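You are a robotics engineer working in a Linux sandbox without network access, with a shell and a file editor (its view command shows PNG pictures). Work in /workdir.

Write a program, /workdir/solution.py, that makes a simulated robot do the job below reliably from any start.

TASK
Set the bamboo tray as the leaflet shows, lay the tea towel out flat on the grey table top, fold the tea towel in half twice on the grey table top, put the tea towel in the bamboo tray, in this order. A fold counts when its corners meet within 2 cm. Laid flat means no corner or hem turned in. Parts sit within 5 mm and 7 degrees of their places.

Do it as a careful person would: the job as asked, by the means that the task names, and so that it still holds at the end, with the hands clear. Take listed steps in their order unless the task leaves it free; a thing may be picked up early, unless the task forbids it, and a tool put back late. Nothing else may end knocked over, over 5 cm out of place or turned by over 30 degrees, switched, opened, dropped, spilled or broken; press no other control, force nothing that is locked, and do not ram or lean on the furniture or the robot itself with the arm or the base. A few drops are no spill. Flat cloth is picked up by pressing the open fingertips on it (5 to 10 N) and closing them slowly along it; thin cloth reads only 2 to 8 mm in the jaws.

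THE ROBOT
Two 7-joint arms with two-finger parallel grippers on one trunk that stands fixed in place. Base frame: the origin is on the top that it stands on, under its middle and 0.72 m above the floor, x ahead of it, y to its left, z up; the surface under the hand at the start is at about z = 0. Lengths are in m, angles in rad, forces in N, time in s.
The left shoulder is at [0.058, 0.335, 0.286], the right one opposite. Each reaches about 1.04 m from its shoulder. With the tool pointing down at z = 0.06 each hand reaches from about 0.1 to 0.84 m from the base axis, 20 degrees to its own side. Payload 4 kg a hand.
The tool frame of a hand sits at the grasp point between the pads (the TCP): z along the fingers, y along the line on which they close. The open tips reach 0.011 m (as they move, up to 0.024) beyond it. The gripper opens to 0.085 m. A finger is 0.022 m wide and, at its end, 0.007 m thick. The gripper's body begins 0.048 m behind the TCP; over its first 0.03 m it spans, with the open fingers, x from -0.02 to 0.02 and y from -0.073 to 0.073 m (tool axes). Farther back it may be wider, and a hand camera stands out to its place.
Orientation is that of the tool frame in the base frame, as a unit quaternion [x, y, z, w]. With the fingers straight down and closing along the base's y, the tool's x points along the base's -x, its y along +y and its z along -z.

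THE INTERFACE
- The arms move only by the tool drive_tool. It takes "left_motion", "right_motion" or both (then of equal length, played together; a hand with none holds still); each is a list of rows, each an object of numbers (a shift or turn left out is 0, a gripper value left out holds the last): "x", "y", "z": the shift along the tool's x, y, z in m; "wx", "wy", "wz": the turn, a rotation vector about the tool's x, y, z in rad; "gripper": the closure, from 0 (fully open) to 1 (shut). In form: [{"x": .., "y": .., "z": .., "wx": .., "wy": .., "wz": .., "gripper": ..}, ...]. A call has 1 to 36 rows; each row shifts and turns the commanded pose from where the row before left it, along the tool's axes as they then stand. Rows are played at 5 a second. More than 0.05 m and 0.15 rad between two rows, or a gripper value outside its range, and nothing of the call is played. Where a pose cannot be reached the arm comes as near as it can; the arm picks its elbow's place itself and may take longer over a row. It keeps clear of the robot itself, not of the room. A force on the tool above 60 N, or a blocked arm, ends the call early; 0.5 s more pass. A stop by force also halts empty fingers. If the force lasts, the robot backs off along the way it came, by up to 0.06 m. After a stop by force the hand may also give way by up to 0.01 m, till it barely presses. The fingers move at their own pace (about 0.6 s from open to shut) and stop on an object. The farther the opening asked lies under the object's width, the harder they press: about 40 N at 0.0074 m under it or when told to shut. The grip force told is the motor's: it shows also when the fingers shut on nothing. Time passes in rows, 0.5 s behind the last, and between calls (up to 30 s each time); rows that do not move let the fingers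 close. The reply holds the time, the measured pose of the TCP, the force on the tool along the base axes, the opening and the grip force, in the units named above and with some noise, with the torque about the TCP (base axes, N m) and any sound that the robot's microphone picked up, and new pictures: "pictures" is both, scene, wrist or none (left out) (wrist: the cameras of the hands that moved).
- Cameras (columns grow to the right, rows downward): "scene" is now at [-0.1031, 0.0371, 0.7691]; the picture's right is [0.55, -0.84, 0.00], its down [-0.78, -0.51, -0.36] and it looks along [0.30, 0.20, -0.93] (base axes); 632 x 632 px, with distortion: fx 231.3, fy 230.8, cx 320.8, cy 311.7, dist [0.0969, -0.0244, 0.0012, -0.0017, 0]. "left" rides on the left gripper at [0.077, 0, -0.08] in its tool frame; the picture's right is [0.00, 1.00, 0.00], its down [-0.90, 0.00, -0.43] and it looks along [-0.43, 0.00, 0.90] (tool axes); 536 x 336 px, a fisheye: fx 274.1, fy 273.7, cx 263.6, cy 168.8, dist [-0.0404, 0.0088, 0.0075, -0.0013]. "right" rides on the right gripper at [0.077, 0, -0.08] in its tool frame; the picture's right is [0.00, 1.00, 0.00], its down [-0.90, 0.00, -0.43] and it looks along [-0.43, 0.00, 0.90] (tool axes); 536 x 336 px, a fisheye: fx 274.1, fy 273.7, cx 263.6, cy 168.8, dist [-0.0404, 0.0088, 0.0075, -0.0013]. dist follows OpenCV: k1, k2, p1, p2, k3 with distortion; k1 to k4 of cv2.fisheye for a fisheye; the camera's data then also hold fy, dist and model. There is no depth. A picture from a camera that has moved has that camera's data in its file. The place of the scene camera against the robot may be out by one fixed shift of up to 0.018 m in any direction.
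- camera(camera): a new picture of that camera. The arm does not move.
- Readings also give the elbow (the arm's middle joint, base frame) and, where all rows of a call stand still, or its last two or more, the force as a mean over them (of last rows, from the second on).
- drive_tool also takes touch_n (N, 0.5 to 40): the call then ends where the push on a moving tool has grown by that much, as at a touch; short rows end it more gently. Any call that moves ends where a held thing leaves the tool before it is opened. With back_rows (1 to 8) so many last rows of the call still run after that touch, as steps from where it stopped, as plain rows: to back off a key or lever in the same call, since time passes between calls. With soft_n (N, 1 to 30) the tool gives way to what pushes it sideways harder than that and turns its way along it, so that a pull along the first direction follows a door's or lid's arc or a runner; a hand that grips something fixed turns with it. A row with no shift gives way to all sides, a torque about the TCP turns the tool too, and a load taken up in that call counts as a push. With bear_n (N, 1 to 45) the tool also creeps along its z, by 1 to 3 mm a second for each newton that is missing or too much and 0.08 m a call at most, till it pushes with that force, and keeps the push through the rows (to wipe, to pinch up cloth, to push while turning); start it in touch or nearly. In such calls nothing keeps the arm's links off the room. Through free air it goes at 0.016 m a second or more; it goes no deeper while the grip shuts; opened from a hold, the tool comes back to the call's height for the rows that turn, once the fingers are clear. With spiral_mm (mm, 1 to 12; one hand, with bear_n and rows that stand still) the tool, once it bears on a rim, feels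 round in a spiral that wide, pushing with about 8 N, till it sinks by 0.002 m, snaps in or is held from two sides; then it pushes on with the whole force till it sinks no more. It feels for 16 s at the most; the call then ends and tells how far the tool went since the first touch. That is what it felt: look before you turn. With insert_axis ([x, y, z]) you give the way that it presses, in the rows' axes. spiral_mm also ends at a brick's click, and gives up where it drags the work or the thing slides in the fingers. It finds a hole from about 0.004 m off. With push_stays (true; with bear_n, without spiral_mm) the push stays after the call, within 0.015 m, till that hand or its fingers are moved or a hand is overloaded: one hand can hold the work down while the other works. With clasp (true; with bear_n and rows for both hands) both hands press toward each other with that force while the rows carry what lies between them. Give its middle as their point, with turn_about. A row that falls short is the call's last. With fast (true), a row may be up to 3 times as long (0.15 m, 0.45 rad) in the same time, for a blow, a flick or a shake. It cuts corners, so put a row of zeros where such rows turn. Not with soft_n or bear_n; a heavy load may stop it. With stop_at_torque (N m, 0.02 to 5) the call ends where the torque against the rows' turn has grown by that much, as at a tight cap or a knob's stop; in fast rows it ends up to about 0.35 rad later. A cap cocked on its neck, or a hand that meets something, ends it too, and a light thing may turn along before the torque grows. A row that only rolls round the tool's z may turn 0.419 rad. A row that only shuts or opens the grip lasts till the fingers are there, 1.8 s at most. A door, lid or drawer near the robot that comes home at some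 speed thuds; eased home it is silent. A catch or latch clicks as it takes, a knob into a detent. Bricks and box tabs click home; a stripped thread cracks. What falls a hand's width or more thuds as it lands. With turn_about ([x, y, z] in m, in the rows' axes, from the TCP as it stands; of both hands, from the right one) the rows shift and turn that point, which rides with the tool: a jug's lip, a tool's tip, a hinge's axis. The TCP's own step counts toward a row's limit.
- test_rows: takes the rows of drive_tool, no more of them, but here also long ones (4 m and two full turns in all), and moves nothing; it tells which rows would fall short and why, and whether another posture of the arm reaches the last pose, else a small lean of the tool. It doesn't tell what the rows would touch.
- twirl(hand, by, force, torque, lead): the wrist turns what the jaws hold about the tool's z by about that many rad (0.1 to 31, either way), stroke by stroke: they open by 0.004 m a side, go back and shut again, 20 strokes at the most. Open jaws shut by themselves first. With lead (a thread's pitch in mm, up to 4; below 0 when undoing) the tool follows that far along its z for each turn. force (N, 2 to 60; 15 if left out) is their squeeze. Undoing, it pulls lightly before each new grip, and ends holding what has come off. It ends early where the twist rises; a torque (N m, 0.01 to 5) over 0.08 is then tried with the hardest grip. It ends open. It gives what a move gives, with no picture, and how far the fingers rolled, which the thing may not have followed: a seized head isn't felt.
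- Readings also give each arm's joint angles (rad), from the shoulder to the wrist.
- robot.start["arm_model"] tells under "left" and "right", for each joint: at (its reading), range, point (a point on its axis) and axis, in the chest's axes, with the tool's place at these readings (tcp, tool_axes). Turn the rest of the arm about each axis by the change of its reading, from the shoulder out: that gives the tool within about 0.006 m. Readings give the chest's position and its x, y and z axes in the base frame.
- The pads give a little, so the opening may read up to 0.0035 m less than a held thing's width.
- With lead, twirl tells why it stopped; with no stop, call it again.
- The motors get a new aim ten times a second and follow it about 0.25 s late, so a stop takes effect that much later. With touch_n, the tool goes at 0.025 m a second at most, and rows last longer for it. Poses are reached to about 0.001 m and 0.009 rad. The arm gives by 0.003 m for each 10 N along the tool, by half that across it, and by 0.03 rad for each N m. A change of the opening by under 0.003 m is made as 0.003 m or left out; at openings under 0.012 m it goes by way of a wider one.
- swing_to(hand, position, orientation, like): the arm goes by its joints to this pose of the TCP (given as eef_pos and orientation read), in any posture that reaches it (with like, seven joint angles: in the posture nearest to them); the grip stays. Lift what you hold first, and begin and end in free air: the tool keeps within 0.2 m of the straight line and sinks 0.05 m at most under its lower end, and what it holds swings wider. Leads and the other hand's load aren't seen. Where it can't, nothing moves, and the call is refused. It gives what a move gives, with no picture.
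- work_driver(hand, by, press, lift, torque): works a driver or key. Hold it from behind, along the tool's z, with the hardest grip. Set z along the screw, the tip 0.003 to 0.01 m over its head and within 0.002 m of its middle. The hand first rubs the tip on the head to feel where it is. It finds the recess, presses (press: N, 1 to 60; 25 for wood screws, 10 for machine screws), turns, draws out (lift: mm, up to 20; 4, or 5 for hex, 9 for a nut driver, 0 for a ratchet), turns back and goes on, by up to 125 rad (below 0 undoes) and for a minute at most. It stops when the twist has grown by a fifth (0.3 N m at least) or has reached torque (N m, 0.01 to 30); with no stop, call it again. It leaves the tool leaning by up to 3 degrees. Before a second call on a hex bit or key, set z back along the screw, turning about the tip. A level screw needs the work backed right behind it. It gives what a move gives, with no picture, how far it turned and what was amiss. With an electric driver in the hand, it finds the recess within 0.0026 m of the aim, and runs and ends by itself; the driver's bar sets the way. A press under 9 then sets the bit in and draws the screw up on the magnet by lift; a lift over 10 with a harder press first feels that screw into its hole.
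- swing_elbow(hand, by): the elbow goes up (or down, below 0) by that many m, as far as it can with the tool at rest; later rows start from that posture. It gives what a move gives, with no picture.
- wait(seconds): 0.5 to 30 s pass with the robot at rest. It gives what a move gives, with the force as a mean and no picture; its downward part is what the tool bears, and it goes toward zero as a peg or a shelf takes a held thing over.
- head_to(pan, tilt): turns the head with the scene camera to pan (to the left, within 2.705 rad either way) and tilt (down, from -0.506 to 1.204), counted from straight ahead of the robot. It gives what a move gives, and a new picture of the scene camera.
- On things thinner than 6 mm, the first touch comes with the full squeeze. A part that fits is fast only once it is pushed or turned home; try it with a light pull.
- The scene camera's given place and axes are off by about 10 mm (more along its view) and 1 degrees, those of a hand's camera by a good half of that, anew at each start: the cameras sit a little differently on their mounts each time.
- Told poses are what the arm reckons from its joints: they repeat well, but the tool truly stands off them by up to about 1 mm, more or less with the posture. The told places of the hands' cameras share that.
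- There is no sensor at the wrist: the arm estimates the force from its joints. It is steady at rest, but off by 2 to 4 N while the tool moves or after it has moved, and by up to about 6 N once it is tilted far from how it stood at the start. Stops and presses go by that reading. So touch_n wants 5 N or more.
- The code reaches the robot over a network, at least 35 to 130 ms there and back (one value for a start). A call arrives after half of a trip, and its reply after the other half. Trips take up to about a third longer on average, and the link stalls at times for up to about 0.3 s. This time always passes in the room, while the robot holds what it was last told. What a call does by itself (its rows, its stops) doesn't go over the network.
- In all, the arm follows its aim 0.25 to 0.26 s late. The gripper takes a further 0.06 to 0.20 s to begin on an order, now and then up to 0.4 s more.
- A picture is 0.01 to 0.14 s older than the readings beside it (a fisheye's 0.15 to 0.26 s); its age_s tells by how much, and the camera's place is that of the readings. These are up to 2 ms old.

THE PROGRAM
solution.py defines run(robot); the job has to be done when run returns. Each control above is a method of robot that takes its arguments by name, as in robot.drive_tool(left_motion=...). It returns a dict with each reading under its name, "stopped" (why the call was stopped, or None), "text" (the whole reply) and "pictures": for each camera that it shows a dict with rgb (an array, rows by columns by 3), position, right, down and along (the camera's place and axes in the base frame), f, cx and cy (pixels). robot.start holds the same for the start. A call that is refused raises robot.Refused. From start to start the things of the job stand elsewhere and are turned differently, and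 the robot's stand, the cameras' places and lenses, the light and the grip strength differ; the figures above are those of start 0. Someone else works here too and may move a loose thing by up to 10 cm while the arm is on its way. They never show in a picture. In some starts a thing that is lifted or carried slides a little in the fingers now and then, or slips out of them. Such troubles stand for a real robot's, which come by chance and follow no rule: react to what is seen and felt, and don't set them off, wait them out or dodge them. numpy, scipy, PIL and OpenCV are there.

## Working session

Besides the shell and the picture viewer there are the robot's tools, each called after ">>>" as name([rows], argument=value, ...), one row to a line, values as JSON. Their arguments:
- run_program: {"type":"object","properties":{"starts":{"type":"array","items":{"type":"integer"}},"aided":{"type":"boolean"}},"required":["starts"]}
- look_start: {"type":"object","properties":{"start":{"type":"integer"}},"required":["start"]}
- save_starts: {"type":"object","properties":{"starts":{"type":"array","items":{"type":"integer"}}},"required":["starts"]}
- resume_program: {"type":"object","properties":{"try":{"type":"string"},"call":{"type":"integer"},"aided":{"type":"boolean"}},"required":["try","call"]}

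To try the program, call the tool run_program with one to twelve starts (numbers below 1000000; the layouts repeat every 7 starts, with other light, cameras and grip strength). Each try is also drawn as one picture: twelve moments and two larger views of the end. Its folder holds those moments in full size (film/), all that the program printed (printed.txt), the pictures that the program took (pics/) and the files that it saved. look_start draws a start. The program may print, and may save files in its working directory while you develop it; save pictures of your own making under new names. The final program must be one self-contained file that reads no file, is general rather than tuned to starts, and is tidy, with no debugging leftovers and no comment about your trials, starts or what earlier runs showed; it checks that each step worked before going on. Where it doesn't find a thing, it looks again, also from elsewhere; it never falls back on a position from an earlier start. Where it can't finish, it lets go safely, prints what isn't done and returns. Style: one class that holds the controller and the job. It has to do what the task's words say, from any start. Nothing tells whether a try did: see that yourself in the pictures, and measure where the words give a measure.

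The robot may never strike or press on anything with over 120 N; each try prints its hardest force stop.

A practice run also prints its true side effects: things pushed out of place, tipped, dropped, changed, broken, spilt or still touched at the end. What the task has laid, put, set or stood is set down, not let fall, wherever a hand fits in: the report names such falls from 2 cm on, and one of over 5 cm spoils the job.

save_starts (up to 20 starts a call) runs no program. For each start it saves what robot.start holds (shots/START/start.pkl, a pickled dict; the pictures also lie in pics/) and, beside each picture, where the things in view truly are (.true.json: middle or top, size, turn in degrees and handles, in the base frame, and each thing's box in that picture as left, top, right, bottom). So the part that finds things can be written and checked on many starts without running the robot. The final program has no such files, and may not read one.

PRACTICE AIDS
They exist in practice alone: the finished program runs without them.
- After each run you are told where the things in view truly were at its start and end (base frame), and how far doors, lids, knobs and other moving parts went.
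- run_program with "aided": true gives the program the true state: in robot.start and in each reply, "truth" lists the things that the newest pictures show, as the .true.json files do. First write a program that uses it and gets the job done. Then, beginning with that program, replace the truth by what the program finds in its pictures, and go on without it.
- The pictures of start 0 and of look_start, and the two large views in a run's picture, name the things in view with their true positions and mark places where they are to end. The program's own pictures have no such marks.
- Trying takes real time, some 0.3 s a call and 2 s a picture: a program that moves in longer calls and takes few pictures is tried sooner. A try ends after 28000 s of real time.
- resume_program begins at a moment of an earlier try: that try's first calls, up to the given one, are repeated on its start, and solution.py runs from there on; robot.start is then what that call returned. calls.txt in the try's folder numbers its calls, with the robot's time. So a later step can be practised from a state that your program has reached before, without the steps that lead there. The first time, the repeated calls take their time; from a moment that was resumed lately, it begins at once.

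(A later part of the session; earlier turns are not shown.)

```bash
cd /workdir && cat src/35_rings.py; ls; ls dev; cat dev/sub.py
```

```text
    # ------------------------------------------------------------------ round parts

    def ring_scores(self, views, centre, reach, z, radii, tint=None):
        """Points round the centre, and for each how well circles about it at height z follow edges in all views."""
        pitch = 0.001
        margin = round(max(radii) / pitch) + 4
        points = self.grid(centre, reach + margin * pitch, pitch)
        offsets = self.grid(np.zeros(2), margin * pitch, pitch)
        ring = sum(np.exp(-0.5 * ((np.linalg.norm(offsets, axis=-1) - radius) / (0.8 * pitch)) ** 2) for radius in radii)
        ring = (ring / ring.sum()).astype(np.float32)
        kernels = np.moveaxis(self.heading(2 * self.bearing(offsets)), -1, 0).astype(np.float32) * ring
        total, seen = 0, 0
        for view in views:
            colours = np.log(self.sample(view, self.lifted(points, z)) + 15)
            if tint is not None:
                colours = (colours @ np.float32(tint))[..., None]
            gx, gy = (ndimage.gaussian_filter(colours, (0.8, 0.8, 0), order=order) for order in ((0, 1, 0), (1, 0, 0)))
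            energy = (gx * gx + gy * gy).sum(-1)
            strongest = ndimage.maximum_filter(np.nan_to_num(energy), 5)
            weight = 1 / (strongest + 0.03 * np.sqrt(strongest) + 1e-6)
            for part, kernel in zip((gx * gx - gy * gy, 2 * gx * gy), kernels):
                total = total + cv2.filter2D(np.nan_to_num(part.sum(-1) * weight), -1, kernel)
            seen = seen + cv2.filter2D(np.isfinite(energy).astype(np.float32), -1, ring)
        inner = np.s_[margin:-margin, margin:-margin]
        return points[inner], (total / np.maximum(seen, 0.6 * len(views)))[inner]

    @staticmethod
    def peak(points, scores):
        """The place and the height of the highest score."""
        top = points.reshape(-1, 2)[scores.argmax()]
        weights = np.maximum(scores - 0.8 * scores.max(), 0) * (np.linalg.norm(points - top, axis=-1) < 0.003) + 1e-12
        return np.average(points, (0, 1), np.dstack([weights] * 2)), scores.max()

    def part_scores(self, views, name, foot, reach):
        part = self.PARTS[name]
        return self.ring_scores(views, foot, reach, foot[2] + part["rim"], part["rings"], part.get("tint"))

    def part_near(self, views, name, foot, reach=0.008):
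        """Where the part's foot stands if that is close to the given place, else None."""
        place, score = self.peak(*self.part_scores(views, name, foot, reach))
        self.note('near',name,place-foot[:2],score)
        return np.r_[place, foot[2]] if score > 0.22 and np.abs(place - foot[:2]).max() < reach - 0.002 else None

    def seat_of(self, name):
        part = self.PARTS[name]
        return np.r_[self.on_tray(self.WELLS[part["well"]]), part["seat"]]

    def free_wells(self):
        return [well for well in range(4) if all(self.PARTS[name]["well"] != well for name in self.placed)]

    def standing(self):
        """The foot of each part that is known to stand somewhere."""
        return {**self.loose, **{name: self.seat_of(name) for name in self.placed}}

    def find_parts(self, target, wanted):
        """Looks round the target from three sides for the parts that are not yet placed, the plainest first."""
        yaw = self.bearing(target - self.foot("left"))
        views = [self.look_at("left", self.lifted(target, 0.03), 0.24, yaw + turn) for turn in (1.4, 0, -1.4)]
        self.loose = {}
        for name in ("lid", "timer", "cup", "bowl", "jar", "infuser"):
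            if name in self.placed:
                continue
            finds = []
            for z in (0.0, self.FLOOR):
                points, scores = self.part_scores(views, name, self.lifted(target, z), 0.2)
                for other, foot in self.standing().items():
                    apart = self.PARTS[name]["rings"][0] + self.PARTS[other]["rings"][0] - 0.012
                    scores[np.linalg.norm(points - foot[:2], axis=-1) < apart] = 0
                place, score = self.peak(points, scores)
                finds.append((score, *place, z))
            self.note('find',name,*max(finds))
            if max(finds)[0] > 0.25:
                self.loose[name] = np.array(max(finds)[1:])
        return wanted in self.loose

    def search_parts(self, wanted, last_seen):
        """Finds the part: near where it was last seen, else anywhere on the free table."""
        others = [self.spot(along, inward) for along, inward in ((0.3, 0.14), (0.55, 0.2), (0.2, 0.3), (0.45, 0.3))]
        if not any(self.find_parts(target[:2], wanted) for target in [last_seen] + others):
            raise RuntimeError(f"the {wanted} was not found standing on the table")

    def hand_points(self, pose, width):
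        """Points on the fingers, the gripper's body and its camera."""
        gap, tip = width / 2, self.tip_reach(width)
        slices = [(0.011, gap, tip), (0.011, gap + 0.007, tip), (0.011, gap + 0.016, tip - 0.038),
                  (0.02, 0.6 * gap + 0.042, -0.042), (0.02, 0.073, -0.05), (0.035, 0.035, -0.05), (0.035, 0, -0.05)]
        points = [[x, y, z] for half, out, z in slices for x in (-half, 0, half) for y in (-out, out)]
        points += [[x, y, -0.065] for x in (0.055, 0.08, 0.1) for y in (-0.022, 0, 0.022)]
        return pose[:3] + np.array(points) @ self.tool_axes(pose).T

    def clearance(self, points, but=()):
        """The least gap between the points and the tray's rim or a standing part."""
        inside = np.abs(self.turned(points[:, :2] - self.tray[:2], -self.tray[2])) - self.TRAY
        gaps = [np.maximum(np.abs(inside.max(1) + 0.005) - 0.005, points[:, 2] - self.RIM)]
        for name, foot in self.standing().items():
            if name not in but:
                part = self.PARTS[name]
                apart = np.linalg.norm(points[:, :2] - foot[:2], axis=1)
                for radius, top in ((part["rings"][0], part["rim"] + 0.002), (part["grip"] / 2, part["height"])):
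                    gaps.append(np.maximum(apart - radius, points[:, 2] - foot[2] - top))
        return np.min(gaps)

    def roomy_yaw(self, tcp, width, liked, but=()):
        """The yaw near the liked one that leaves the left hand the most room at this place."""
        def merit(turn):
            pose = self.pose(tcp, tcp[2], liked + turn)
            twist = abs(self.wrap(pose[3] - self.outward("left", pose)))
            return min(self.clearance(self.hand_points(pose, width), but), 0.012) - 0.002 * abs(turn) - (twist > 2.7)

        return liked + max(np.radians(np.arange(-180, 180, 10)), key=merit)

    def carrying_height(self, start, end):
        """How high a carried part's foot has to be to pass from start to end."""
        way = np.linspace(start[:2], end[:2], 40)
        tops = [foot[2] + self.PARTS[other]["height"] for other, foot in self.standing().items()
                if np.linalg.norm(way - foot[:2], axis=1).min() < self.PARTS[other]["rings"][0] + 0.05]
        return max(tops + [self.RIM]) + 0.02

    def rise(self, hand, z):
        pose = self.here(hand)
        self.move(hand, self.reachable(hand, self.pose(pose, max(z, pose[2]), pose[3], pose[4:])), step=0.03)

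    def pick_part(self, name):
        """Grips the part where it stands; gives its foot's place in the tool's axes, or None if it isn't held."""
        part, foot = self.PARTS[name], self.loose.pop(name)
        opening = min(0.085, part["grip"] + 0.024)
        above = part["height"] - part["depth"] + self.tip_reach(part["grip"])
        yaw = self.roomy_yaw(foot + above * UP, opening, self.tray[2] - 0.5)
        hover = self.pose(foot[:2] - 0.012 * self.heading(yaw), max(0.11, foot[2] + part["height"] + 0.055), yaw)
        self.rise("left", 0.15)
        self.move("left", self.pose(hover, 0.15, yaw), hover, opening=opening)
        foot = self.part_near([self.look("left")], name, foot)
        if foot is None:
            return None
        self.move("left", self.pose(foot, hover[2] - 0.012, yaw))
        if not self.move("left", self.pose(foot, foot[2] + above, yaw), step=0.005, touch_n=7):
            return None
        self.set_opening(["left"], 0, rows=4)
        if not self.holds(name):
            self.set_opening(["left"], opening, rows=2)
            return None
        pose = self.here("left")
        return (foot - pose[:3]) @ self.tool_axes(pose) * [1, 0, 1]

    def holds(self, name):
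        return abs(self.width("left") - self.PARTS[name]["grip"]) < 0.004

    def carry(self, held, yaw, *feet, **options):
        """Takes the foot of the held part through these places."""
        axes = self.tool_axes(self.pose((0, 0), 0, yaw))
        return self.move("left", *(np.r_[foot - axes @ held, yaw, 0, 0] for foot in feet), **options)

    def lower(self, held, yaw, foot):
        """Lowers the held part toward this place till it touches; gives how far above the place that was."""
        self.carry(held, yaw, foot - 0.006 * UP, step=0.002, touch_n=5)
        return self.here("left")[2] - held[2] - foot[2]

    def mouth_for(self, view, name):
        """Where the part is to enter its well or vessel, if that shows where it is expected."""
        part, seat = self.PARTS[name], self.seat_of(name)
        if "into" in part:
            foot = self.part_near([view], part["into"], self.seat_of(part["into"]))
            if foot is None:
                return None
            return np.r_[foot[:2] + np.clip(seat - foot, -0.001, 0.001)[:2], foot[2] + self.PARTS[part["into"]]["height"]]
        place, score = self.peak(*self.ring_scores([view], seat, 0.008, self.BLOCK, [self.WELL_RADII[part["well"]]]))
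        self.note('well',name,place-seat[:2],score)
        return np.r_[place, self.BLOCK] if score > 0.3 and np.abs(place - seat[:2]).max() < 0.006 else None

    def place_part(self, name, held):
        """Carries the held part to its seat and lets it go there; False if it was lost or would not go in."""
        part = self.PARTS[name]
        below = [other for other in self.placed if self.PARTS[other]["well"] == part["well"]]
        top = max([self.RIM] + [self.PARTS[other]["seat"] + self.PARTS[other]["height"] for other in below])
        for _ in range(3):
            seat = self.seat_of(name)
            yaw = self.roomy_yaw(seat + held[2] * UP, part["grip"] + 0.02, self.tray[2], below)
            beside = self.on_tray(self.WELLS[part["well"]] - [0.01, 0.085])
            high = max(self.carrying_height(self.here("left"), beside), top + 0.02)
            self.rise("left", high + held[2])
            self.carry(held, yaw, self.lifted(beside, high), self.lifted(beside, top + 0.02), step=0.03)
            if not self.holds(name):
                return False
            mouth = self.mouth_for(self.look("left"), name)
            if mouth is not None:
                break
            self.find_tray()
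        else:
            return False
        self.carry(held, yaw, self.lifted(mouth[:2], top + 0.02), mouth + 0.014 * UP, step=0.02)
        if not self.holds(name):
            return False
        allowed = 0.0035
        short = self.lower(held, yaw, self.lifted(mouth[:2], seat[2]))
        self.note('short',name,short)
        if allowed < short < mouth[2] - seat[2] + 0.006 and self.holds(name):
            self.drive({"left": [{}, {}]}, bear_n=8, spiral_mm=3)
            short = self.here("left")[2] - held[2] - seat[2]
            self.note('short',name,short,self.state['stopped'] or '')
        if not (-0.004 < short < allowed and self.holds(name)):
            return False
        self.set_opening(["left"], part["grip"] + 0.02, rows=3)
        return True

    def set_aside(self, name, held):
        """Stands the held part on the flat floor of the tray's recess, where it can be gripped anew."""
        yaw, spot = self.here("left")[3], self.lifted(self.on_tray(self.RECESS), self.FLOOR)
        high = self.carrying_height(self.here("left"), spot)
        self.rise("left", high + held[2])
        self.carry(held, yaw, self.lifted(spot[:2], high), spot + 0.02 * UP, step=0.03)
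        if self.holds(name):
            self.lower(held, yaw, spot - 0.006 * UP)
        self.set_opening(["left"], self.PARTS[name]["grip"] + 0.02, rows=3)

    def is_seated(self, name):
        """Looks at the part from close above, and at the tray from afar; a part beside its seat counts as loose."""
        part, seat, yaw = self.PARTS[name], self.seat_of(name), self.here("left")[3]
        high = max(0.135, seat[2] + part["height"] + 0.06)
        self.rise("left", high)
        for turn in (0, 1.5):
            facing = yaw - turn * np.sign(self.wrap(yaw - self.outward("left", self.here("left"))))
            self.move("left", self.pose(seat[:2] - 0.012 * self.heading(facing), high, facing), opening=0.085)
            view = self.look("left")
            self.find_tray([well for well in self.free_wells() if well != part["well"]])
            seat = self.seat_of(name)
            foot = self.part_near([view], name, seat, 0.014)
            if foot is not None:
                self.loose[name] = foot
                if np.linalg.norm(foot - seat) < (0.0045 if "into" in part else 0.0036):
                    return True
        return False

    def set_part(self, name):
        """Sets the part in its place; one that has once gone astray may lean, and is first stood on a flat floor."""
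        last_seen, astray = self.spot(0.3, 0.14), False
        for _ in range(8):
            if name not in self.loose:
                self.rise("left", 0.18)
                self.search_parts(name, last_seen)
            last_seen = self.loose[name]
            held = self.pick_part(name)
            if held is None:
                continue
            may_lean = astray and np.linalg.norm(last_seen[:2] - self.on_tray(self.RECESS)) > 0.04
            if not may_lean and self.place_part(name, held):
                if self.is_seated(name):
                    self.placed.append(name)
                    del self.loose[name]
                    return
                last_seen = self.seat_of(name)
            else:
                if self.holds(name):
                    self.set_aside(name, held)
                last_seen = self.here("left")
                self.rise("left", 0.18)
                self.set_opening(["left"], 0.085)
            astray = True
        raise RuntimeError(f"the {name} could not be set in its place")

    def note(self, *a):
        log('NOTE', *[x if isinstance(x, str) else r3(x, 4) for x in a])

    def mark(self, tag):
        mark(self, tag)
__pycache__
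dev
mk.sh
mkr.sh
pics
runs
shots
solution.py
src
start0
v
b1.py
b2.py
b3.py
b4.py
base.py
bias.py
body.py
c1.py
c2.py
c3.py
c4.py
c5.py
c6.py
cal0.py
corn.py
crop.py
e1.py
e10.py
e11.py
e12.py
e13.py
e14.py
e15.py
e16.py
e17.py
e18.py
e19.py
e2.py
e20.py
e21.py
e22.py
e23.py
e24.py
e25.py
e26.py
e3.py
e4.py
e5.py
e6.py
e7.py
e8.py
e9.py
exp.py
fake.py
fl.sh
flat.py
full.py
geo.py
harness.py
hold.py
ins.py
job.py
k1.py
lat.py
lay.py
mkres.py
mont.py
n2.sh
notes.sh
off.py
ov.py
pf.py
pt.py
raw.py
resumes.txt
seq.py
sh.py
show.sh
src_0200
src_0510
src_0545
src_0650
src_0745
st.py
sub.py
t1.py
t10.py
t11.py
t12.py
t13.py
t14.py
t15.py
t16.py
t17.py
t18.py
t2.py
t3.py
t4.py
t5.py
t6.py
t7.py
t8.py
t9.py
ts.py
tv.py
tz.py
x.sh
import re
def sub(path,name,new):
    s=open(path).read(); m=re.search(r'    def '+name+r'\(.*?(?=\n    def |\n    @|\Z)',s,re.S); assert m,name
    open(path,'w').write(s[:m.start()]+new.strip('\n')+('\n' if new else '')+s[m.end()+(0 if new else 1):])
def rep(path,*pairs):
    s=open(path).read()
    for a,b in zip(pairs[::2],pairs[1::2]):
        assert a in s,a
        s=s.replace(a,b)
    open(path,'w').write(s)
```

```bash
cd /workdir && cat dev/t14.py; echo ------; cat dev/t15.py; echo ------; cat dev/t18.py; echo ------; cat dev/bias.py; echo -----; cat dev/x.sh; echo; cat dev/off.py; ls runs | tail -30
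```

```text
import sys,re; sys.path.insert(0,'/workdir/dev')
from tv import *
I=lambda a:np.round(np.asarray(a)*1e3).astype(int).tolist()
for R in sorted(sum((glob.glob(f'/workdir/runs/{b}*') for b in sys.argv[1:]),[])):
    j=job(R); j.note=lambda *a:None
    for l in open(R+'/log.txt'):
        m=re.match(r'NOTE REP (FLAT|FOLD1) (\d+)',l)
        if not m: continue
        v=load(j,R+f'/p{int(m.group(2)):04d}_right.pkl'); t=j.towel_map(v,j.spot(0.31,0.2),0.34); L=t['lattice']; c=np.array(v['truth']['tea towel']['own_corners'])
        if m.group(1)=='FLAT': mm=j.margins(t); mm=np.where(mm>mm[:,::-1],0.026,0.014); mm=np.array([mm[1][::-1],mm[0]]); continue
        ax=j.towel_axes(t); T=j.towel_corners(t,mm)[0]; print(R[-7:],L.shape[:2],I(mm),'side',I(j.stripe_ends(t,0,0)-mm[0,0]),'w',I(j.stripe_ends(t,0,1)+mm[0,0]+0.04*(len(L)-1)))
        for e in (0,1):
            k=np.argsort(np.linalg.norm(c[:,:2]-T[e],axis=1))[:2]; k=k[np.argsort(-c[k,2])]
            print('    end',I(j.stripe_ends(t,1,e)-mm[1,e]),'true out',*[f'{i}:{I(np.r_[(c[i,:2]-T[e])@ax.T*[-1,2*e-1],c[i,2]])}' for i in k],'d',I(np.linalg.norm(c[k[0]]-c[k[1]])))
------
import sys,re; sys.path.insert(0,'/workdir/dev')
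from tv import *
from multiprocessing import Pool
def one(R):
    j=job(R); j.note=lambda *a:None; out=[]
    for f in sorted(glob.glob(R+'/p0*right.pkl')):
        v=load(j,f); t=v['truth'].get('tea towel')
        if not t or abs(v['pose'][2]-0.36)>0.01 or abs(uv(v['pose'])[0]-0.35)>0.02: continue
        m=j.towel_map(v,j.spot(0.31,0.2),0.34)
        if m is None: continue
        out.append(dict(f=f,m=m,t=t,edge=j.edge,tray=j.tray))
    return out
if __name__=='__main__':
    D=sum(Pool(4).map(one,sorted(sum((glob.glob(f'/workdir/runs/{b}*') for b in sys.argv[1:]),[]))),[]); pickle.dump(D,open('/tmp/maps.pkl','wb')); print(len(D))
------
# t18.py cols H res run:n ... close views
import sys; sys.path.insert(0,'/workdir/dev')
from tv import *
ims=[]
for a in sys.argv[4:]:
    R,n=a.split(':'); R=glob.glob('/workdir/runs/'+R.replace('_','_start'))[0]; j=job(R); j.note=lambda *a:None
    v=load(j,glob.glob(R+f'/p{int(n):04d}_*.pkl')[0]); c=np.array(v['truth']['tea towel']['own_corners']); H,res=float(sys.argv[2]),float(sys.argv[3]); m=uv(np.array(v['truth']['tea towel']['centre']))
    g=j.grid(m,H,res)[::-1]; im=bgr(j.sample(v,j.lifted(g[...,:1]*U+g[...,1:]*V,0.005))); im=(im*(150/max(60,j.table_colour(v).mean()))).clip(0,255).astype(np.uint8)
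    px=lambda p:(int(round((uv(p)[0]-m[0]+H)/res)),int(round((m[1]+H-uv(p)[1])/res)))
    for k,p in enumerate(c): cv2.circle(im,px(p),2,[(0,0,255),(0,160,0),(255,0,0),(0,0,0)][k],-1)
    cv2.putText(im,a,(2,12),0,0.45,(0,0,0),1); ims.append(im)
mont(ims,int(sys.argv[1]))
------
# corners in their roles (near/far x top/low), in mm in the table frame
import sys,glob,re,numpy as np
I=lambda a:' '.join('%3d'%round(x*1e3) for x in a); A={}
for f in sorted(sum((glob.glob(f'/workdir/runs/{b}*/log.txt') for b in sys.argv[1:]),[])):
    for l in open(f):
        m=re.match(r'\d+ camera \w+ towel (\[\[.*\]\])',l)
        if m: c=np.array(eval(m.group(1)))
        m=re.match(r'NOTE REP (FLAT|FOLD1|IRON1|FOLD2|IRON2|STOWED)',l)
        if not m: continue
        t=m.group(1)
        if t=='FLAT':
            o=np.argsort(c[:,0]); nl,nt=o[:2][np.argsort(c[o[:2],1])]; fl,ft=o[2:][np.argsort(c[o[2:],1])]; print(); print(f[-15:-8],end=' ')
        elif t in('FOLD1','IRON1'): v=np.r_[(c[nt]-c[nl]),(c[ft]-c[fl])]; A.setdefault(t,[]).append(v); print(t[0],I(v),'|',end=' ')
        else:
            d=max(np.linalg.norm(a-b) for a in c for b in c); mid=(c[fl]+c[ft])/2; v=np.r_[c[nl]-mid,c[nt]-mid,d]
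            if d<0.04: A.setdefault(t,[]).append(v)
            print(t,I(v) if t!='STOWED' else I([d]),'|',end=' ')
print()
for t,v in A.items(): print(t,len(v),I(np.mean(v,0)),' sd',I(np.std(v,0)))
-----
#!/bin/bash
cd /workdir; for d in runs/$1*_start${2:-}*; do echo "== ${d: -8}"; grep -E "NOTE (X|REP|grips|span|draw|felt)|REFUSED" $d/log.txt | grep -v "REP FLAT" | sed -E 's/NOTE (X |REP )?//; s/grips .* \[.*\] ([-0-9]+)[.0-9]* 0\.([0-9]{2}).*/g\1:\2/; s/span 0\.([0-9]{2}).*/s\1/; s/draw.*/draw/; s/shut [0-9]+ 0?//' | tr '\n' ' ' | tr -d ',' | sed -E 's/ (open|iron|FOLD|IRON|STOW)/\n  \1/g'; echo; done

import sys,glob,pickle,time,numpy as np,cv2
sys.path.insert(0,'/workdir/dev')
from job import *
from geo import uv,top
U=np.array([1,1])/2**.5; V=np.array([-1,1])/2**.5
def xy(u,v): return u*U+v*V
def r3(a,n=3): return np.round(np.asarray(a,float),n).tolist()
class Fake:
    def __init__(s,d): s.start=pickle.load(open(d+'/start.pkl','rb'))
def job(d): return TeaTrayJob(Fake(d))
def view(j,f):
    d=pickle.load(open(f,'rb')); v=dict(d['pic'],camera=d['cam'],truth={t['name']:t for t in d['truth'] or []},file=f)
    j.state=d['state']
    if d['cam'] in HANDS: v.update(pose=j.here(d['cam']),width=j.width(d['cam']))
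    if isinstance(d.get('mount'),dict): v['mounts']=d['mount']
    return v
def mont(ims,cols,f='v/a.png'):
    ims=list(ims)
    while len(ims)%cols: ims.append(ims[0]*0)
    cv2.imwrite(f,np.vstack([np.hstack(ims[i:i+cols]) for i in range(0,len(ims),cols)]))
def bgr(a): return np.nan_to_num(a).clip(0,255).astype(np.uint8)[...,::-1].copy()
def uvz(p): p=np.asarray(p,float); return np.concatenate([uv(p),p[...,2:3]],-1)
055_start68
055_start69
055_start70
055_start71
055_start72
055_start73
056_start74
056_start75
056_start76
056_start77
056_start78
056_start79
056_start80
056_start81
056_start82
056_start83
056_start84
056_start85
057_start86
057_start87
057_start88
057_start89
057_start90
057_start91
057_start92
057_start93
057_start94
057_start95
057_start96
057_start97
```

```bash
cd /workdir && python3 dev/bias.py 057; dev/x.sh 057 | head -150
```

```text
start86 F -12   5   6  -8   4   6 | I -10   7   5  -7   2   7 | FOLD2   8   8   4  -2   7   1  14 | IRON2   8   9   4  -1   7   1  14 | STOWED  11 | 
start87 F  -4  11  12  -9  10   6 | I  -4  10  11  -7   6   5 | FOLD2   1  12   4  -2   9   2  16 | IRON2  -2  11   4  -2  10   2  16 | STOWED  16 | 
start88 F  -3   8  10  -7   8   4 | FOLD2  -1  10  10  -2   5   2  18 | IRON2  -3  10   3  -3   5   2  16 | STOWED  15 | 
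start88 F  -2   0   2  -5  -9   9 | I  -4   0   1  -3 -10   9 | FOLD2   6  14  14  -1  16   7  23 | IRON2  16  30   8  -6  19   5  38 | STOWED 101 | 
start89 F  -3   4  12  -9   4   0 | FOLD2   0   0  12  -2  -1   2  13 | IRON2  -2   1   7  -4  -3   2   9 | STOWED  15 | 
start90 F  -4   0   5  -1  -2  10 | I  -6   0   4  -2  -3  11 | FOLD2   4  -8   6  -1  -1   4  14 | IRON2   2  -8   5  -1  -1   4  11 | STOWED  18 | 
start91 F   5  -4  16   1   6  26 | I   9  -2  14 -10  11  18 | FOLD2 -11  -2   8  -1  10   4  19 | IRON2 -11  -1   5   0  10   4  18 | STOWED  18 | 
start92 F  -5   8  11  -7   7   4 | I  -3   8  10  -5   5   0 | FOLD2  -1   1  14  -2   1   2  16 | IRON2  -3   3  14  -1   1   2  16 | STOWED  19 | 
start93 F  -7  -4   2  -5   3   1 | FOLD2   4  -6   6   1  16  -1  23 | IRON2   2  -4   5  -1  17  -1  22 | STOWED  22 | 
start94 F  -1   2  10  -3   4   9 | I  -2   3   9  -5   3   9 | FOLD2   1  -3   8   0  -1   2   9 | IRON2  -3  -4   6   1  -1   2   9 | STOWED  12 | 
start95 F -10  -5   2  -8  -2  10 | I -10  -3   3  -4  -4  11 | FOLD2  11  -2   4  -8   9   3  22 | IRON2   6  -3   5  -9  10   1  19 | STOWED  19 | 
start96 F   0   2   7  -9   4  11 | FOLD2  -6   1  13  -7  11   4  19 | IRON2  -9   4   3 -11  11   1  21 | STOWED  20 | 
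start97 F  -2   1   6  -6   1   0 | FOLD2   0  -5   7  -2  -2   5   9 | IRON2  -3  -3   4  -3  -3   3   7 | STOWED  14 | 
FOLD1 13  -4   2   8  -6   3   7  sd   4   5   4   3   5   7
IRON1 8  -4   3   7  -5   1   9  sd   6   5   4   2   6   5
FOLD2 13   1   2   8  -2   6   3  17  sd   5   7   4   3   6   2   5
IRON2 13   0   3   5  -3   6   2  17  sd   7   9   3   3   7   1   8
STOWED 12   4  -6   5  -2  -4   2  17  sd   5   5   4   7   3   2   3
== _start86
draw .47 g69:38 s42 .56 g77:31 s31
  open 303 0:-1/3/z1 1*6/-2/z12 2*6/11/z16 3:-1/-1/z2 seen 4/8 R
  iron 315 0:-1/3/z1 1*3/-1/z9 2*4/5/z13 3:2/2/z2 seen 2/8  g4:31 s31
  open 332 0:-1/4/z1 1*3/1/z9 2*1/3/z7 3:1/-0/z2 seen 2/3 R
  iron 344 0:-1/-1/z1 1*4/0/z8 2*1/2/z7 3:1/1/z2 seen 1/3 R k 0.34 HUNG 350 01:3/30|30 23:-1/-13|14 z [48 47 47 45] 0.12 0.182
  FOLD1 361 01:-12/5|14 23:8/-4|11 z [7 13 7 1] 0.51 0.017
  IRON1 373 01:-10/7|13 23:7/-3|10 z [5 10 8 1] 0.53 0.017 felt -0.001
  FOLD2 399 01:-8/-1|9 02:-11/-7|14 03:-3/-10|11 12:-3/-6|6 13:6/-8|10 23:8/-3|9 z [6 3 3 1] 0.27 0.038
  IRON2 407 01:-8/-2|9 02:-12/-8|15 03:-3/-11|13 12:-4/-6|7 13:5/-9|11 23:9/-4|10 z [6 3 3 1] 0.26 0.038 TURNED 421 01:8/1|11 02:12/5|15 03:5/11|14 12:4/4|6 13:-3/10|10 23:-7/6|9 z [3 -5 -5 -5] 0.26 0.038 felt 0.0029 TURNED 439 01:7/3|9 02:10/7|13 03:2/11|12 12:3/4|5 13:-5/8|9 23:-8/4|9 z [-5 -10 -9 -9] 0.26 0.038 felt -0.001
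  STOWED 455 01:0/-7|8 02:1/-10|11 03:6/-3|9 12:1/-3|3 13:6/4|8 23:4/7|8 z [13 10 9 7] 0.27 0.04 
== _start87
draw .49 g66:38 s42 .6 g79:30 s30
  open 249 0:-3/4/z1 1*7/-3/z16 2*0/3/z8 3:2/-0/z2 seen 2/3 R
  iron 261 0:-3/2/z1 1*4/-2/z12 2*-0/1/z6 3:2/1/z2 seen 1/3 R k 0.17 HUNG 267 01:9/43|44 23:-6/-19|20 z [45 49 44 45] 0.13 0.182
  FOLD1 278 01:-4/11|17 23:8/-10|14 z [1 13 7 1] 0.52 0.019
  IRON1 290 01:-4/11|16 23:8/-6|11 z [1 12 6 1] 0.52 0.02 felt -0.0016
  FOLD2 316 01:-1/-3|4 02:-4/-9|10 03:4/-15|16 12:-2/-6|7 13:5/-12|13 23:7/-6|9 z [5 3 2 1] 0.27 0.03
  IRON2 324 01:0/-1|2 02:-2/-8|9 03:6/-14|16 12:-2/-6|7 13:6/-13|14 23:8/-6|10 z [5 3 2 1] 0.26 0.03 TURNED 338 01:-3/1|4 02:-3/7|8 03:-10/13|16 12:0/6|6 13:-7/11|13 23:-7/6|9 z [-2 -5 -4 -4] 0.26 0.028 felt 0.0051 TURNED 356 01:-4/2|5 02:-3/7|8 03:-10/13|16 12:1/5|5 13:-6/11|13 23:-7/6|9 z [-7 -9 -8 -7] 0.26 0.028 felt 0.0047 TURNED 374 01:-4/2|5 02:-4/7|8 03:-11/13|17 12:-1/5|5 13:-8/11|13 23:-7/6|9 z [-7 -9 -8 -7] 0.26 0.028 felt 0.0054
  STOWED 387 01:-4/2|5 02:-4/7|8 03:-11/12|16 12:-1/5|5 13:-7/10|13 23:-6/5|8 z [-8 -11 -9 -8] 0.26 0.028 draw .29 draw .38 g64:33 s35 .59 g7:26 s32 .63 end time 
== _start88
draw .47 g65:37 s42 .59 g79:31 s31
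  open 250 0:-3/5/z1 1*3/-3/z14 2*0/1/z1 3:2/1/z1 seen 2/3 R
  iron 262 0:-3/3/z1 1*1/-1/z9 2*1/0/z4 3:2/1/z1 seen 1/3 R k 0.17 HUNG 268 01:9/26|28 23:-8/-18|19 z [45 47 44 44] 0.12 0.183
  FOLD1 279 01:-3/8|13 23:7/-8|12 z [1 11 5 1] 0.52 0.02 felt -0.0009
  FOLD2 305 01:-1/-5|9 02:-1/-6|11 03:4/-14|18 12:-1/-1|1 13:5/-9|11 23:6/-8|10 z [12 4 3 1] 0.27 0.028
  IRON2 313 01:-1/-5|5 02:-0/-6|6 03:6/-14|16 12:1/-1|1 13:6/-9|12 23:6/-8|10 z [5 4 3 1] 0.26 0.028 TURNED 327 01:-2/4|4 02:-6/3|6 03:-11/11|16 12:-4/-1|4 13:-9/8|12 23:-6/8|10 z [-5 -5 -6 -6] 0.26 0.025 felt 0.0013
  STOWED 343 01:1/4|5 02:0/7|7 03:9/12|15 12:-1/3|3 13:8/8|11 23:9/5|11 z [10 9 9 7] 0.27 0.03 draw .43 g69:38 s42 .59 g9:31 s31
  open 400 0:-2/-5/z4 1*-2/-2/z1 2*9/5/z16 3:4/-1/z9 seen 2/3  g-2:30 s31 .87 g6:30 s30
  open 434 0:-1/0/z1 1*14/-4/z11 2*6/8/z3 3:-1/-2/z6 seen 4/8 R
  iron 446 0:-1/-0/z1 1*4/-4/z9 2*5/5/z2 3:0/-1/z6 seen 4/6 R k 0.17 HUNG 452 01:-7/11|13 23:-4/-9|10 z [45 44 44 44] 0.12 0.183
  FOLD1 463 01:-5/-9|14 23:3/0|3 z [1 10 3 1] 0.51 0.019
  IRON1 475 01:-2/-11|14 23:4/1|4 z [1 10 2 1] 0.53 0.019 felt -0.0008
  FOLD2 510 01:-1/-10|12 02:-1/11|15 03:5/9|20 12:1/21|21 13:6/19|23 23:6/-1|9 z [1 7 11 18] 0.29 0.022
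  IRON2 518 01:-1/-7|8 02:-7/16|18 03:16/25|31 12:-6/23|24 13:17/33|37 23:23/10|25 z [1 4 7 10] 0.29 0.025 TURNED 532 01:1/8|8 02:8/-14|17 03:-13/-26|29 12:8/-22|23 13:-14/-34|37 23:-22/-12|25 z [1 4 3 1] 0.28 0.025 felt 0.0011
  STOWED 548 01:5/5|11 02:-81/13|83 03:-91/35|98 12:-86/8|87 13:-96/30|101 23:-10/21|23 z [7 15 13 14] 0.3 0.032 
== _start89
draw .46 g69:38 s42 .58 g75:30 s31
  open 304 0:3/0/z8 1*5/-2/z12 2*2/0/z1 3:2/1/z2 seen 2/3 R
  iron 316 0:1/1/z8 1*3/-1/z10 2*1/1/z1 3:2/1/z2 seen 1/2 R k 0.17 HUNG 322 01:7/38|39 23:-4/-21|21 z [46 49 43 45] 0.11 0.183
  FOLD1 333 01:-3/4|13 23:9/-4|10 z [1 13 1 1] 0.51 0.017 felt 0.0001
  FOLD2 359 01:-3/-1|10 02:-4/3|13 03:4/-3|13 12:-1/4|5 13:7/-1|7 23:8/-6|10 z [13 3 1 1] 0.28 0.023
  IRON2 367 01:-1/-3|6 02:-2/2|8 03:6/-3|9 12:-1/5|5 13:7/0|7 23:8/-5|9 z [8 3 1 1] 0.27 0.023 TURNED 381 01:-2/2|7 02:-1/-1|13 03:-9/4|15 12:1/-4|8 13:-7/1|9 23:-8/5|9 z [7 1 -6 -4] 0.26 0.022 felt 0.0002
  STOWED 397 01:1/2|8 02:-6/4|12 03:-1/11|15 12:-7/1|7 13:-2/9|10 23:5/8|9 z [17 9 7 7] 0.28 0.028 draw .3 draw .43 g78:17 s17 .62 g98:23 s24
  open 469 0*17/-18/z1 1*-1/1/z1 2:1/-0/z15 3:0/0/z1 seen 11/12  end time 
== _start90
draw .49 g71:38 s42 .58 g83:31 s32
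  open 249 0:1/-3/z1 1*8/-3/z15 2*8/9/z18 3:3/-0/z4 seen 8/9  g0:31 s33
  open 266 0*-3/-1/z8 1:2/0/z1 2:-3/-7/z2 3*1/-4/z9 seen 14/5 R
  iron 278 0*-2/-0/z5 1:4/1/z1 2:-1/-7/z3 3*-4/1/z3 seen 15/6 R g1:32 s33
  open 295 0:-0/2/z1 1*9/-4/z17 2*7/7/z17 3:1/1/z3 seen 7/8 R
  iron 307 0:1/-8/z1 1*7/-3/z14 2*8/7/z17 3:2/1/z3 seen 6/7  g-0:31 s32
  open 325 0:-0/-0/z1 1*2/2/z11 2*4/3/z13 3:2/2/z3 seen 2/3 R
  iron 337 0:1/-2/z1 1*3/1/z10 2*1/3/z11 3:0/2/z3 seen 2/3  g-2:32 s32
  open 354 0*-1/-2/z9 1:1/-1/z1 2:1/-2/z1 3*13/-1/z18 seen 3/8 R
  iron 366 0*-3/-0/z5 1:1/-1/z1 2:0/-3/z1 3*2/-1/z14 seen 2/2 R k 0.34 HUNG 372 01:-6/-18|19 23:0/21|21 z [45 47 48 48] 0.11 0.182
  FOLD1 383 01:4/0|7 23:-1/-3|10 z [9 4 8 18] 0.52 0.018
  IRON1 395 01:6/-1|8 23:-1/-3|11 z [7 3 5 16] 0.52 0.016 felt 0.0006
  FOLD2 421 01:4/-7|8 02:2/2|8 03:-1/-0|2 12:-2/9|13 13:-6/7|10 23:-4/-2|7 z [10 12 3 9] 0.28 0.02
  IRON2 429 01:4/-6|7 02:4/2|6 03:-1/1|2 12:0/8|10 13:-4/7|9 23:-4/-1|5 z [7 8 2 5] 0.27 0.02 TURNED 443 01:-5/6|9 02:-5/-1|13 03:0/-1|2 12:0/-7|17 13:5/-8|11 23:5/-1|11 z [5 9 -7 3] 0.27 0.019 felt 0.0008
  STOWED 459 01:11/2|12 02:-3/6|9 03:-3/1|4 12:-13/4|17 13:-13/-1|15 23:0/-4|6 z [13 17 7 11] 0.28 0.026 
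== _start91
draw .6 g39:37 s42 .57 g94:23 s24
  open 263 0:1/-2/z4 1:1/-1/z1 2*1/6/z1 3*7/-4/z15 seen 5/7  g82:30 s30
  open 280 0:1/3/z1 1*6/-4/z16 2*8/2/z15 3:3/1/z3 seen 3/3 R
  iron 292 0:5/-2/z1 1*3/-2/z13 2*7/1/z15 3:2/0/z3 seen 26/29  g-4:31 s31 .84 g-6:32 s32
  open 326 0:1/2/z1 1*20/-9/z17 2*4/3/z15 3:16/4/z4 seen 15/16 R
  iron 342 0:0/3/z1 1*7/-4/z14 2*3/2/z12 3:14/5/z6 seen 8/9 R k 0.17 HUNG 348 01:-1/14|17 23:-7/-23|24 z [46 55 48 46] 0.13 0.183
  FOLD1 359 01:5/-4|17 23:-1/-6|27 z [1 17 32 6] 0.51 0.032
  IRON1 371 01:8/-3|17 23:10/-11|23 z [3 17 19 1] 0.52 0.019 felt 0.0006
  FOLD2 397 01:10/13|17 02:6/10|13 03:16/-4|18 12:-4/-3|6 13:6/-17|19 23:10/-14|17 z [11 7 4 2] 0.27 0.035
  IRON2 405 01:11/11|16 02:6/8|11 03:16/-6|18 12:-5/-4|7 13:5/-18|19 23:10/-14|17 z [8 7 4 2] 0.26 0.036 TURNED 419 01:-11/-11|16 02:-7/-8|11 03:-18/6|19 12:4/3|6 13:-6/18|19 23:-11/15|18 z [6 6 3 2] 0.27 0.047 felt 0.0012
  STOWED 435 01:-9/13|18 02:-8/8|13 03:-1/17|17 12:1/-5|5 13:8/4|12 23:7/8|13 z [20 27 25 19] 0.28 0.028 
== _start92
draw .49 g69:38 s42 .57 g76:29 s30
  open 249 0:-0/0/z10 1*7/-2/z13 2*-1/2/z5 3:2/1/z2 seen 3/4 R
  iron 261 0:-0/-0/z11 1*3/-2/z10 2*-1/0/z2 3:3/0/z2 seen 1/3 R k 0.17 HUNG 267 01:3/49|50 23:-6/-16|17 z [48 48 46 46] 0.13 0.183
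  FOLD1 278 01:-5/8|14 23:7/-7|11 z [1 12 5 1] 0.51 0.02
  IRON1 290 01:-3/8|13 23:6/-4|7 z [1 11 1 1] 0.52 0.02 felt -0.0009
  FOLD2 316 01:-1/-1|12 02:-1/1|14 03:3/-4|16 12:-1/2|3 13:4/-4|6 23:4/-6|7 z [16 4 2 1] 0.27 0.022
  IRON2 324 01:2/-2|11 02:0/0|13 03:5/-6|16 12:-2/2|4 13:3/-4|6 23:5/-6|8 z [15 4 2 1] 0.27 0.022 TURNED 338 01:-4/2|12 02:-3/1|18 03:-8/6|21 12:1/-1|7 13:-4/4|9 23:-5/5|7 z [13 2 -5 -5] 0.26 0.022 felt 0.0007
  STOWED 354 01:-1/6|13 02:-6/6|16 03:-1/11|19 12:-4/-0|5 13:0/6|6 23:4/6|7 z [22 10 8 7] 0.28 0.029 draw .51 g38:27 s41 .59 g87:23 s23 .76 g101:30 s31 .95 g7:31 s31 .86 end time 
== _start93
draw .47 g71:38 span 0.4 0.0024 0.0024 .59 g-13:21 s21 .65 g83:27 s28 .8 g99:23 s23
  open 297 0:-2/-3/z1 1:15/3/z3 2*-1/1/z1 3*4/1/z1 seen 18/13  g90:31 s31
  open 314 0*0/-1/z1 1:15/4/z1 2:-0/1/z1 3*0/-0/z1 seen 16/12 R
  iron 330 0*-4/-4/z1 1:4/1/z1 2:1/0/z1 3*1/-0/z1 seen 3/2 R k 0.34 HUNG 336 01:2/-5|5 23:7/6|9 z [46 46 46 45] 0.1 0.182
  FOLD1 347 01:6/4|8 23:-5/4|6 z [3 1 6 7] 0.53 0.014 felt 0.0002
  FOLD2 373 01:3/-23|24 02:1/-18|18 03:-3/-16|16 12:-1/4|8 13:-6/7|10 23:-4/3|5 z [2 9 2 4] 0.27 0.022
  IRON2 381 01:2/-21|21 02:4/-18|18 03:-1/-16|16 12:1/3|7 13:-4/5|7 23:-5/2|6 z [1 7 1 3] 0.27 0.021 TURNED 395 01:-1/16|22 02:-3/14|16 03:2/12|15 12:-2/-2|9 13:3/-4|9 23:5/-2|5 z [-10 5 -3 -2] 0.27 0.021 felt -0.0001
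  STOWED 411 01:21/0|22 02:19/2|19 03:15/-2|15 12:-2/2|7 13:-6/-2|8 23:-4/-4|6 z [7 14 8 10] 0.28 0.024 draw .51 g64:36 .5 g64:34 s40 .55 end time 
== _start94
draw .48 g65:38 s42 .59 g84:31 s32
  open 250 0:-3/2/z1 1*4/-2/z13 2*5/4/z8 3:1/1/z1 seen 3/29 R
  iron 262 0:-2/1/z1 1*4/-1/z9 2*2/2/z7 3:2/1/z1 seen 14/29 R g2:32 s32
  open 279 0*-3/-3/z6 1:-1/-1/z1 2:2/-1/z8 3*10/4/z16 seen 5/6 R
  iron 291 0*-4/-2/z2 1:0/-2/z1 2:3/-1/z8 3*5/-0/z12 seen 2/19 R g2:32 s32
  open 308 0:-3/1/z1 1*7/-2/z15 2*5/4/z16 3:2/1/z1 seen 4/29 R
  iron 320 0:-4/-0/z5 1*4/-2/z9 2*3/3/z11 3:2/1/z1 seen 17/16 R k 0.17 HUNG 326 01:4/33|34 23:-6/-3|6 z [45 51 49 49] 0.13 0.184
  FOLD1 337 01:-1/1|10 23:3/-4|10 z [2 12 14 5] 0.51 0.018
  IRON1 349 01:-1/3|10 23:4/-3|10 z [2 11 12 3] 0.51 0.018 felt -0.0014
  FOLD2 375 01:-1/2|6 02:-4/6|10 03:2/2|9 12:-4/4|5 13:3/-0|4 23:6/-4|8 z [10 4 3 1] 0.27 0.023
  IRON2 383 01:2/2|5 02:-1/5|7 03:5/2|9 12:-3/3|4 13:3/-0|4 23:6/-3|7 z [8 4 3 1] 0.27 0.022 TURNED 397 01:-5/-4|7 02:-2/-6|10 03:-8/-3|12 12:3/-3|6 13:-4/1|6 23:-6/4|7 z [5 2 -3 -3] 0.27 0.019 felt -0.001
  STOWED 413 01:-3/6|7 02:-8/4|10 03:-5/9|12 12:-6/-1|6 13:-2/4|5 23:4/5|6 z [13 10 9 7] 0.28 0.028 
== _start95
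draw .59 g40:37 s41 .55 g97:23 s23 .73 g95:30 s31 .97 g0:31 s32
  open 283 0:-0/-1/z1 1*9/-4/z17 2*2/2/z10 3:8/4/z2 seen 2/8 R
  iron 299 0:0/0/z1 1*5/-2/z12 2*0/0/z5 3:2/0/z1 seen 3/29 R g-1:32 s32
  open 316 0*-1/-6/z12 1:1/-0/z1 2:1/-1/z2 3*16/-3/z9 seen 3/14 R
  iron 328 0*-4/-1/z6 1:2/-1/z1 2:1/-1/z2 3*4/-5/z9 seen 1/18 R g-2:32 s32
  open 345 0:-3/1/z1 1*9/-5/z17 2*1/1/z11 3:3/4/z1 seen 2/16 R
  iron 357 0:-1/0/z1 1*4/-2/z12 2*1/-0/z6 3:3/4/z1 seen 6/29 R g-0:31 s31
  open 374 0*-2/-5/z10 1:1/1/z1 2:1/-1/z3 3*20/-1/z16 seen 5/17 R .43 draw .38 g119:16 s15 .9 g86:31 s32
  open 434 0*-3/1/z7 1:2/1/z1 2:3/1/z9 3*9/-2/z9 seen 3/7 R
  iron 446 0*-4/-1/z5 1:3/1/z1 2:4/1/z8 3*4/-4/z6 seen 2/3 R k 0.17 HUNG 452 01:4/-13|14 23:0/13|13 z [46 50 47 45] 0.12 0.184
  FOLD1 463 01:10/4|11 23:-8/-3|13 z [4 2 1 11] 0.52 0.016
  IRON1 475 01:10/3|11 23:-4/-4|13 z [5 2 1 12] 0.51 0.016 felt -0.0001
  FOLD2 501 01:19/-11|22 02:11/-7|15 03:4/-11|12 12:-8/4|11 13:-15/-1|15 23:-7/-4|10 z [7 8 1 7] 0.27 0.023
  IRON2 509 01:14/-11|19 02:12/-8|15 03:5/-11|12 12:-2/4|8 13:-9/1|10 23:-7/-3|9 z [4 8 1 5] 0.28 0.022 TURNED 523 01:-11/11|18 02:-12/11|17 03:-6/10|12 12:-1/-1|15 13:6/-1|8 23:6/-1|12 z [-4 4 -11 -1] 0.27 0.021 felt 0.0008
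  STOWED 539 01:16/10|19 02:8/13|17 03:11/6|12 12:-7/3|13 13:-5/-4|7 23:2/-6|9 z [14 17 7 13] 0.27 0.025 
== _start96
draw .48 g70:38 s42 .56 g77:28 s30 .9 g95:23 s23
  open 267 0*4/7/z12 1*0/5/z3 2:-0/-2/z2 3:6/-0/z3 seen 6/5  g95:31 s33
  open 284 0:-1/-4/z1 1*0/-2/z8 2*5/1/z10 3:5/-1/z1 seen 3/3 R
  iron 296 0:-3/-4/z1 1*-2/-2/z7 2*4/2/z9 3:5/-2/z1 seen 4/2  g-3:31 s31
  open 313 0*4/9/z18 1:-0/0/z1 2:4/-1/z1 3*13/-4/z16 seen 7/20 R
  iron 325 0*-2/5/z9 1:-0/0/z1 2:4/-2/z1 3*6/-1/z10 seen 2/2 R k 0.17 HUNG 331 01:-8/-27|29 23:4/12|13 z [50 43 47 50] 0.13 0.183
  FOLD1 342 01:9/-4|15 23:1/2|7 z [13 2 6 13] 0.51 0.017 felt 0.0005
  FOLD2 368 01:11/-4|12 02:-1/-1|12 03:-2/9|10 12:-12/4|19 13:-13/13|20 23:-1/10|13 z [3 1 15 6] 0.28 0.02
  IRON2 376 01:11/-4|11 02:-4/2|5 03:-5/9|10 12:-14/6|16 13:-16/13|20 23:-1/7|7 z [1 1 4 2] 0.29 0.021 TURNED 390 01:-11/5|12 02:2/-2|4 03:4/-9|10 12:13/-7|15 13:14/-14|20 23:1/-7|8 z [0 -1 3 0] 0.28 0.021 felt 0.0008
  STOWED 406 01:4/10|11 02:0/-4|5 03:-10/-4|11 12:-4/-14|15 13:-14/-14|20 23:-10/-0|10 z [8 7 11 9] 0.29 0.026 
== _start97
draw .49 g70:38 s42 .57 g75:31 s31
  open 249 0:-3/5/z1 1*3/-2/z13 2*2/-1/z1 3:4/1/z2 seen 2/4 R
  iron 261 0:-0/-1/z1 1*2/1/z8 2*1/-1/z1 3:5/1/z2 seen 2/4  g0:31 s31
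  open 278 0:-2/5/z1 1*-0/3/z7 2*1/1/z1 3:5/1/z2 seen 2/4 R
  iron 290 0:-2/4/z1 1*0/3/z7 2*1/1/z1 3:5/1/z2 seen 3/4 R k 0.34 HUNG 296 01:3/21|21 23:-1/-8|8 z [43 44 47 46] 0.11 0.182
  FOLD1 307 01:-2/1|6 23:6/-1|6 z [3 9 1 1] 0.52 0.017 felt 0.0008
  FOLD2 333 01:-3/3|4 02:-3/6|9 03:3/4|9 12:0/3|6 13:6/1|8 23:6/-1|6 z [8 6 1 1] 0.27 0.029
  IRON2 341 01:1/1|1 02:0/4|6 03:6/3|7 12:-1/4|5 13:5/2|6 23:6/-1|6 z [5 4 1 1] 0.27 0.024 TURNED 355 01:-3/-3|4 02:-5/-4|13 03:-11/-2|18 12:-2/-1|11 13:-8/1|15 23:-6/1|6 z [2 1 -10 -12] 0.28 0.021 felt 0.0015
  STOWED 371 01:-4/4|6 02:-10/6|12 03:-8/11|14 12:-6/1|7 13:-4/6|8 23:2/5|5 z [12 11 7 7] 0.28 0.029 draw .26 g37:24 s24 .42 g-11:23 s24 .73 g0:22 s22 .7 g99:21 s19 .53 end time 
```

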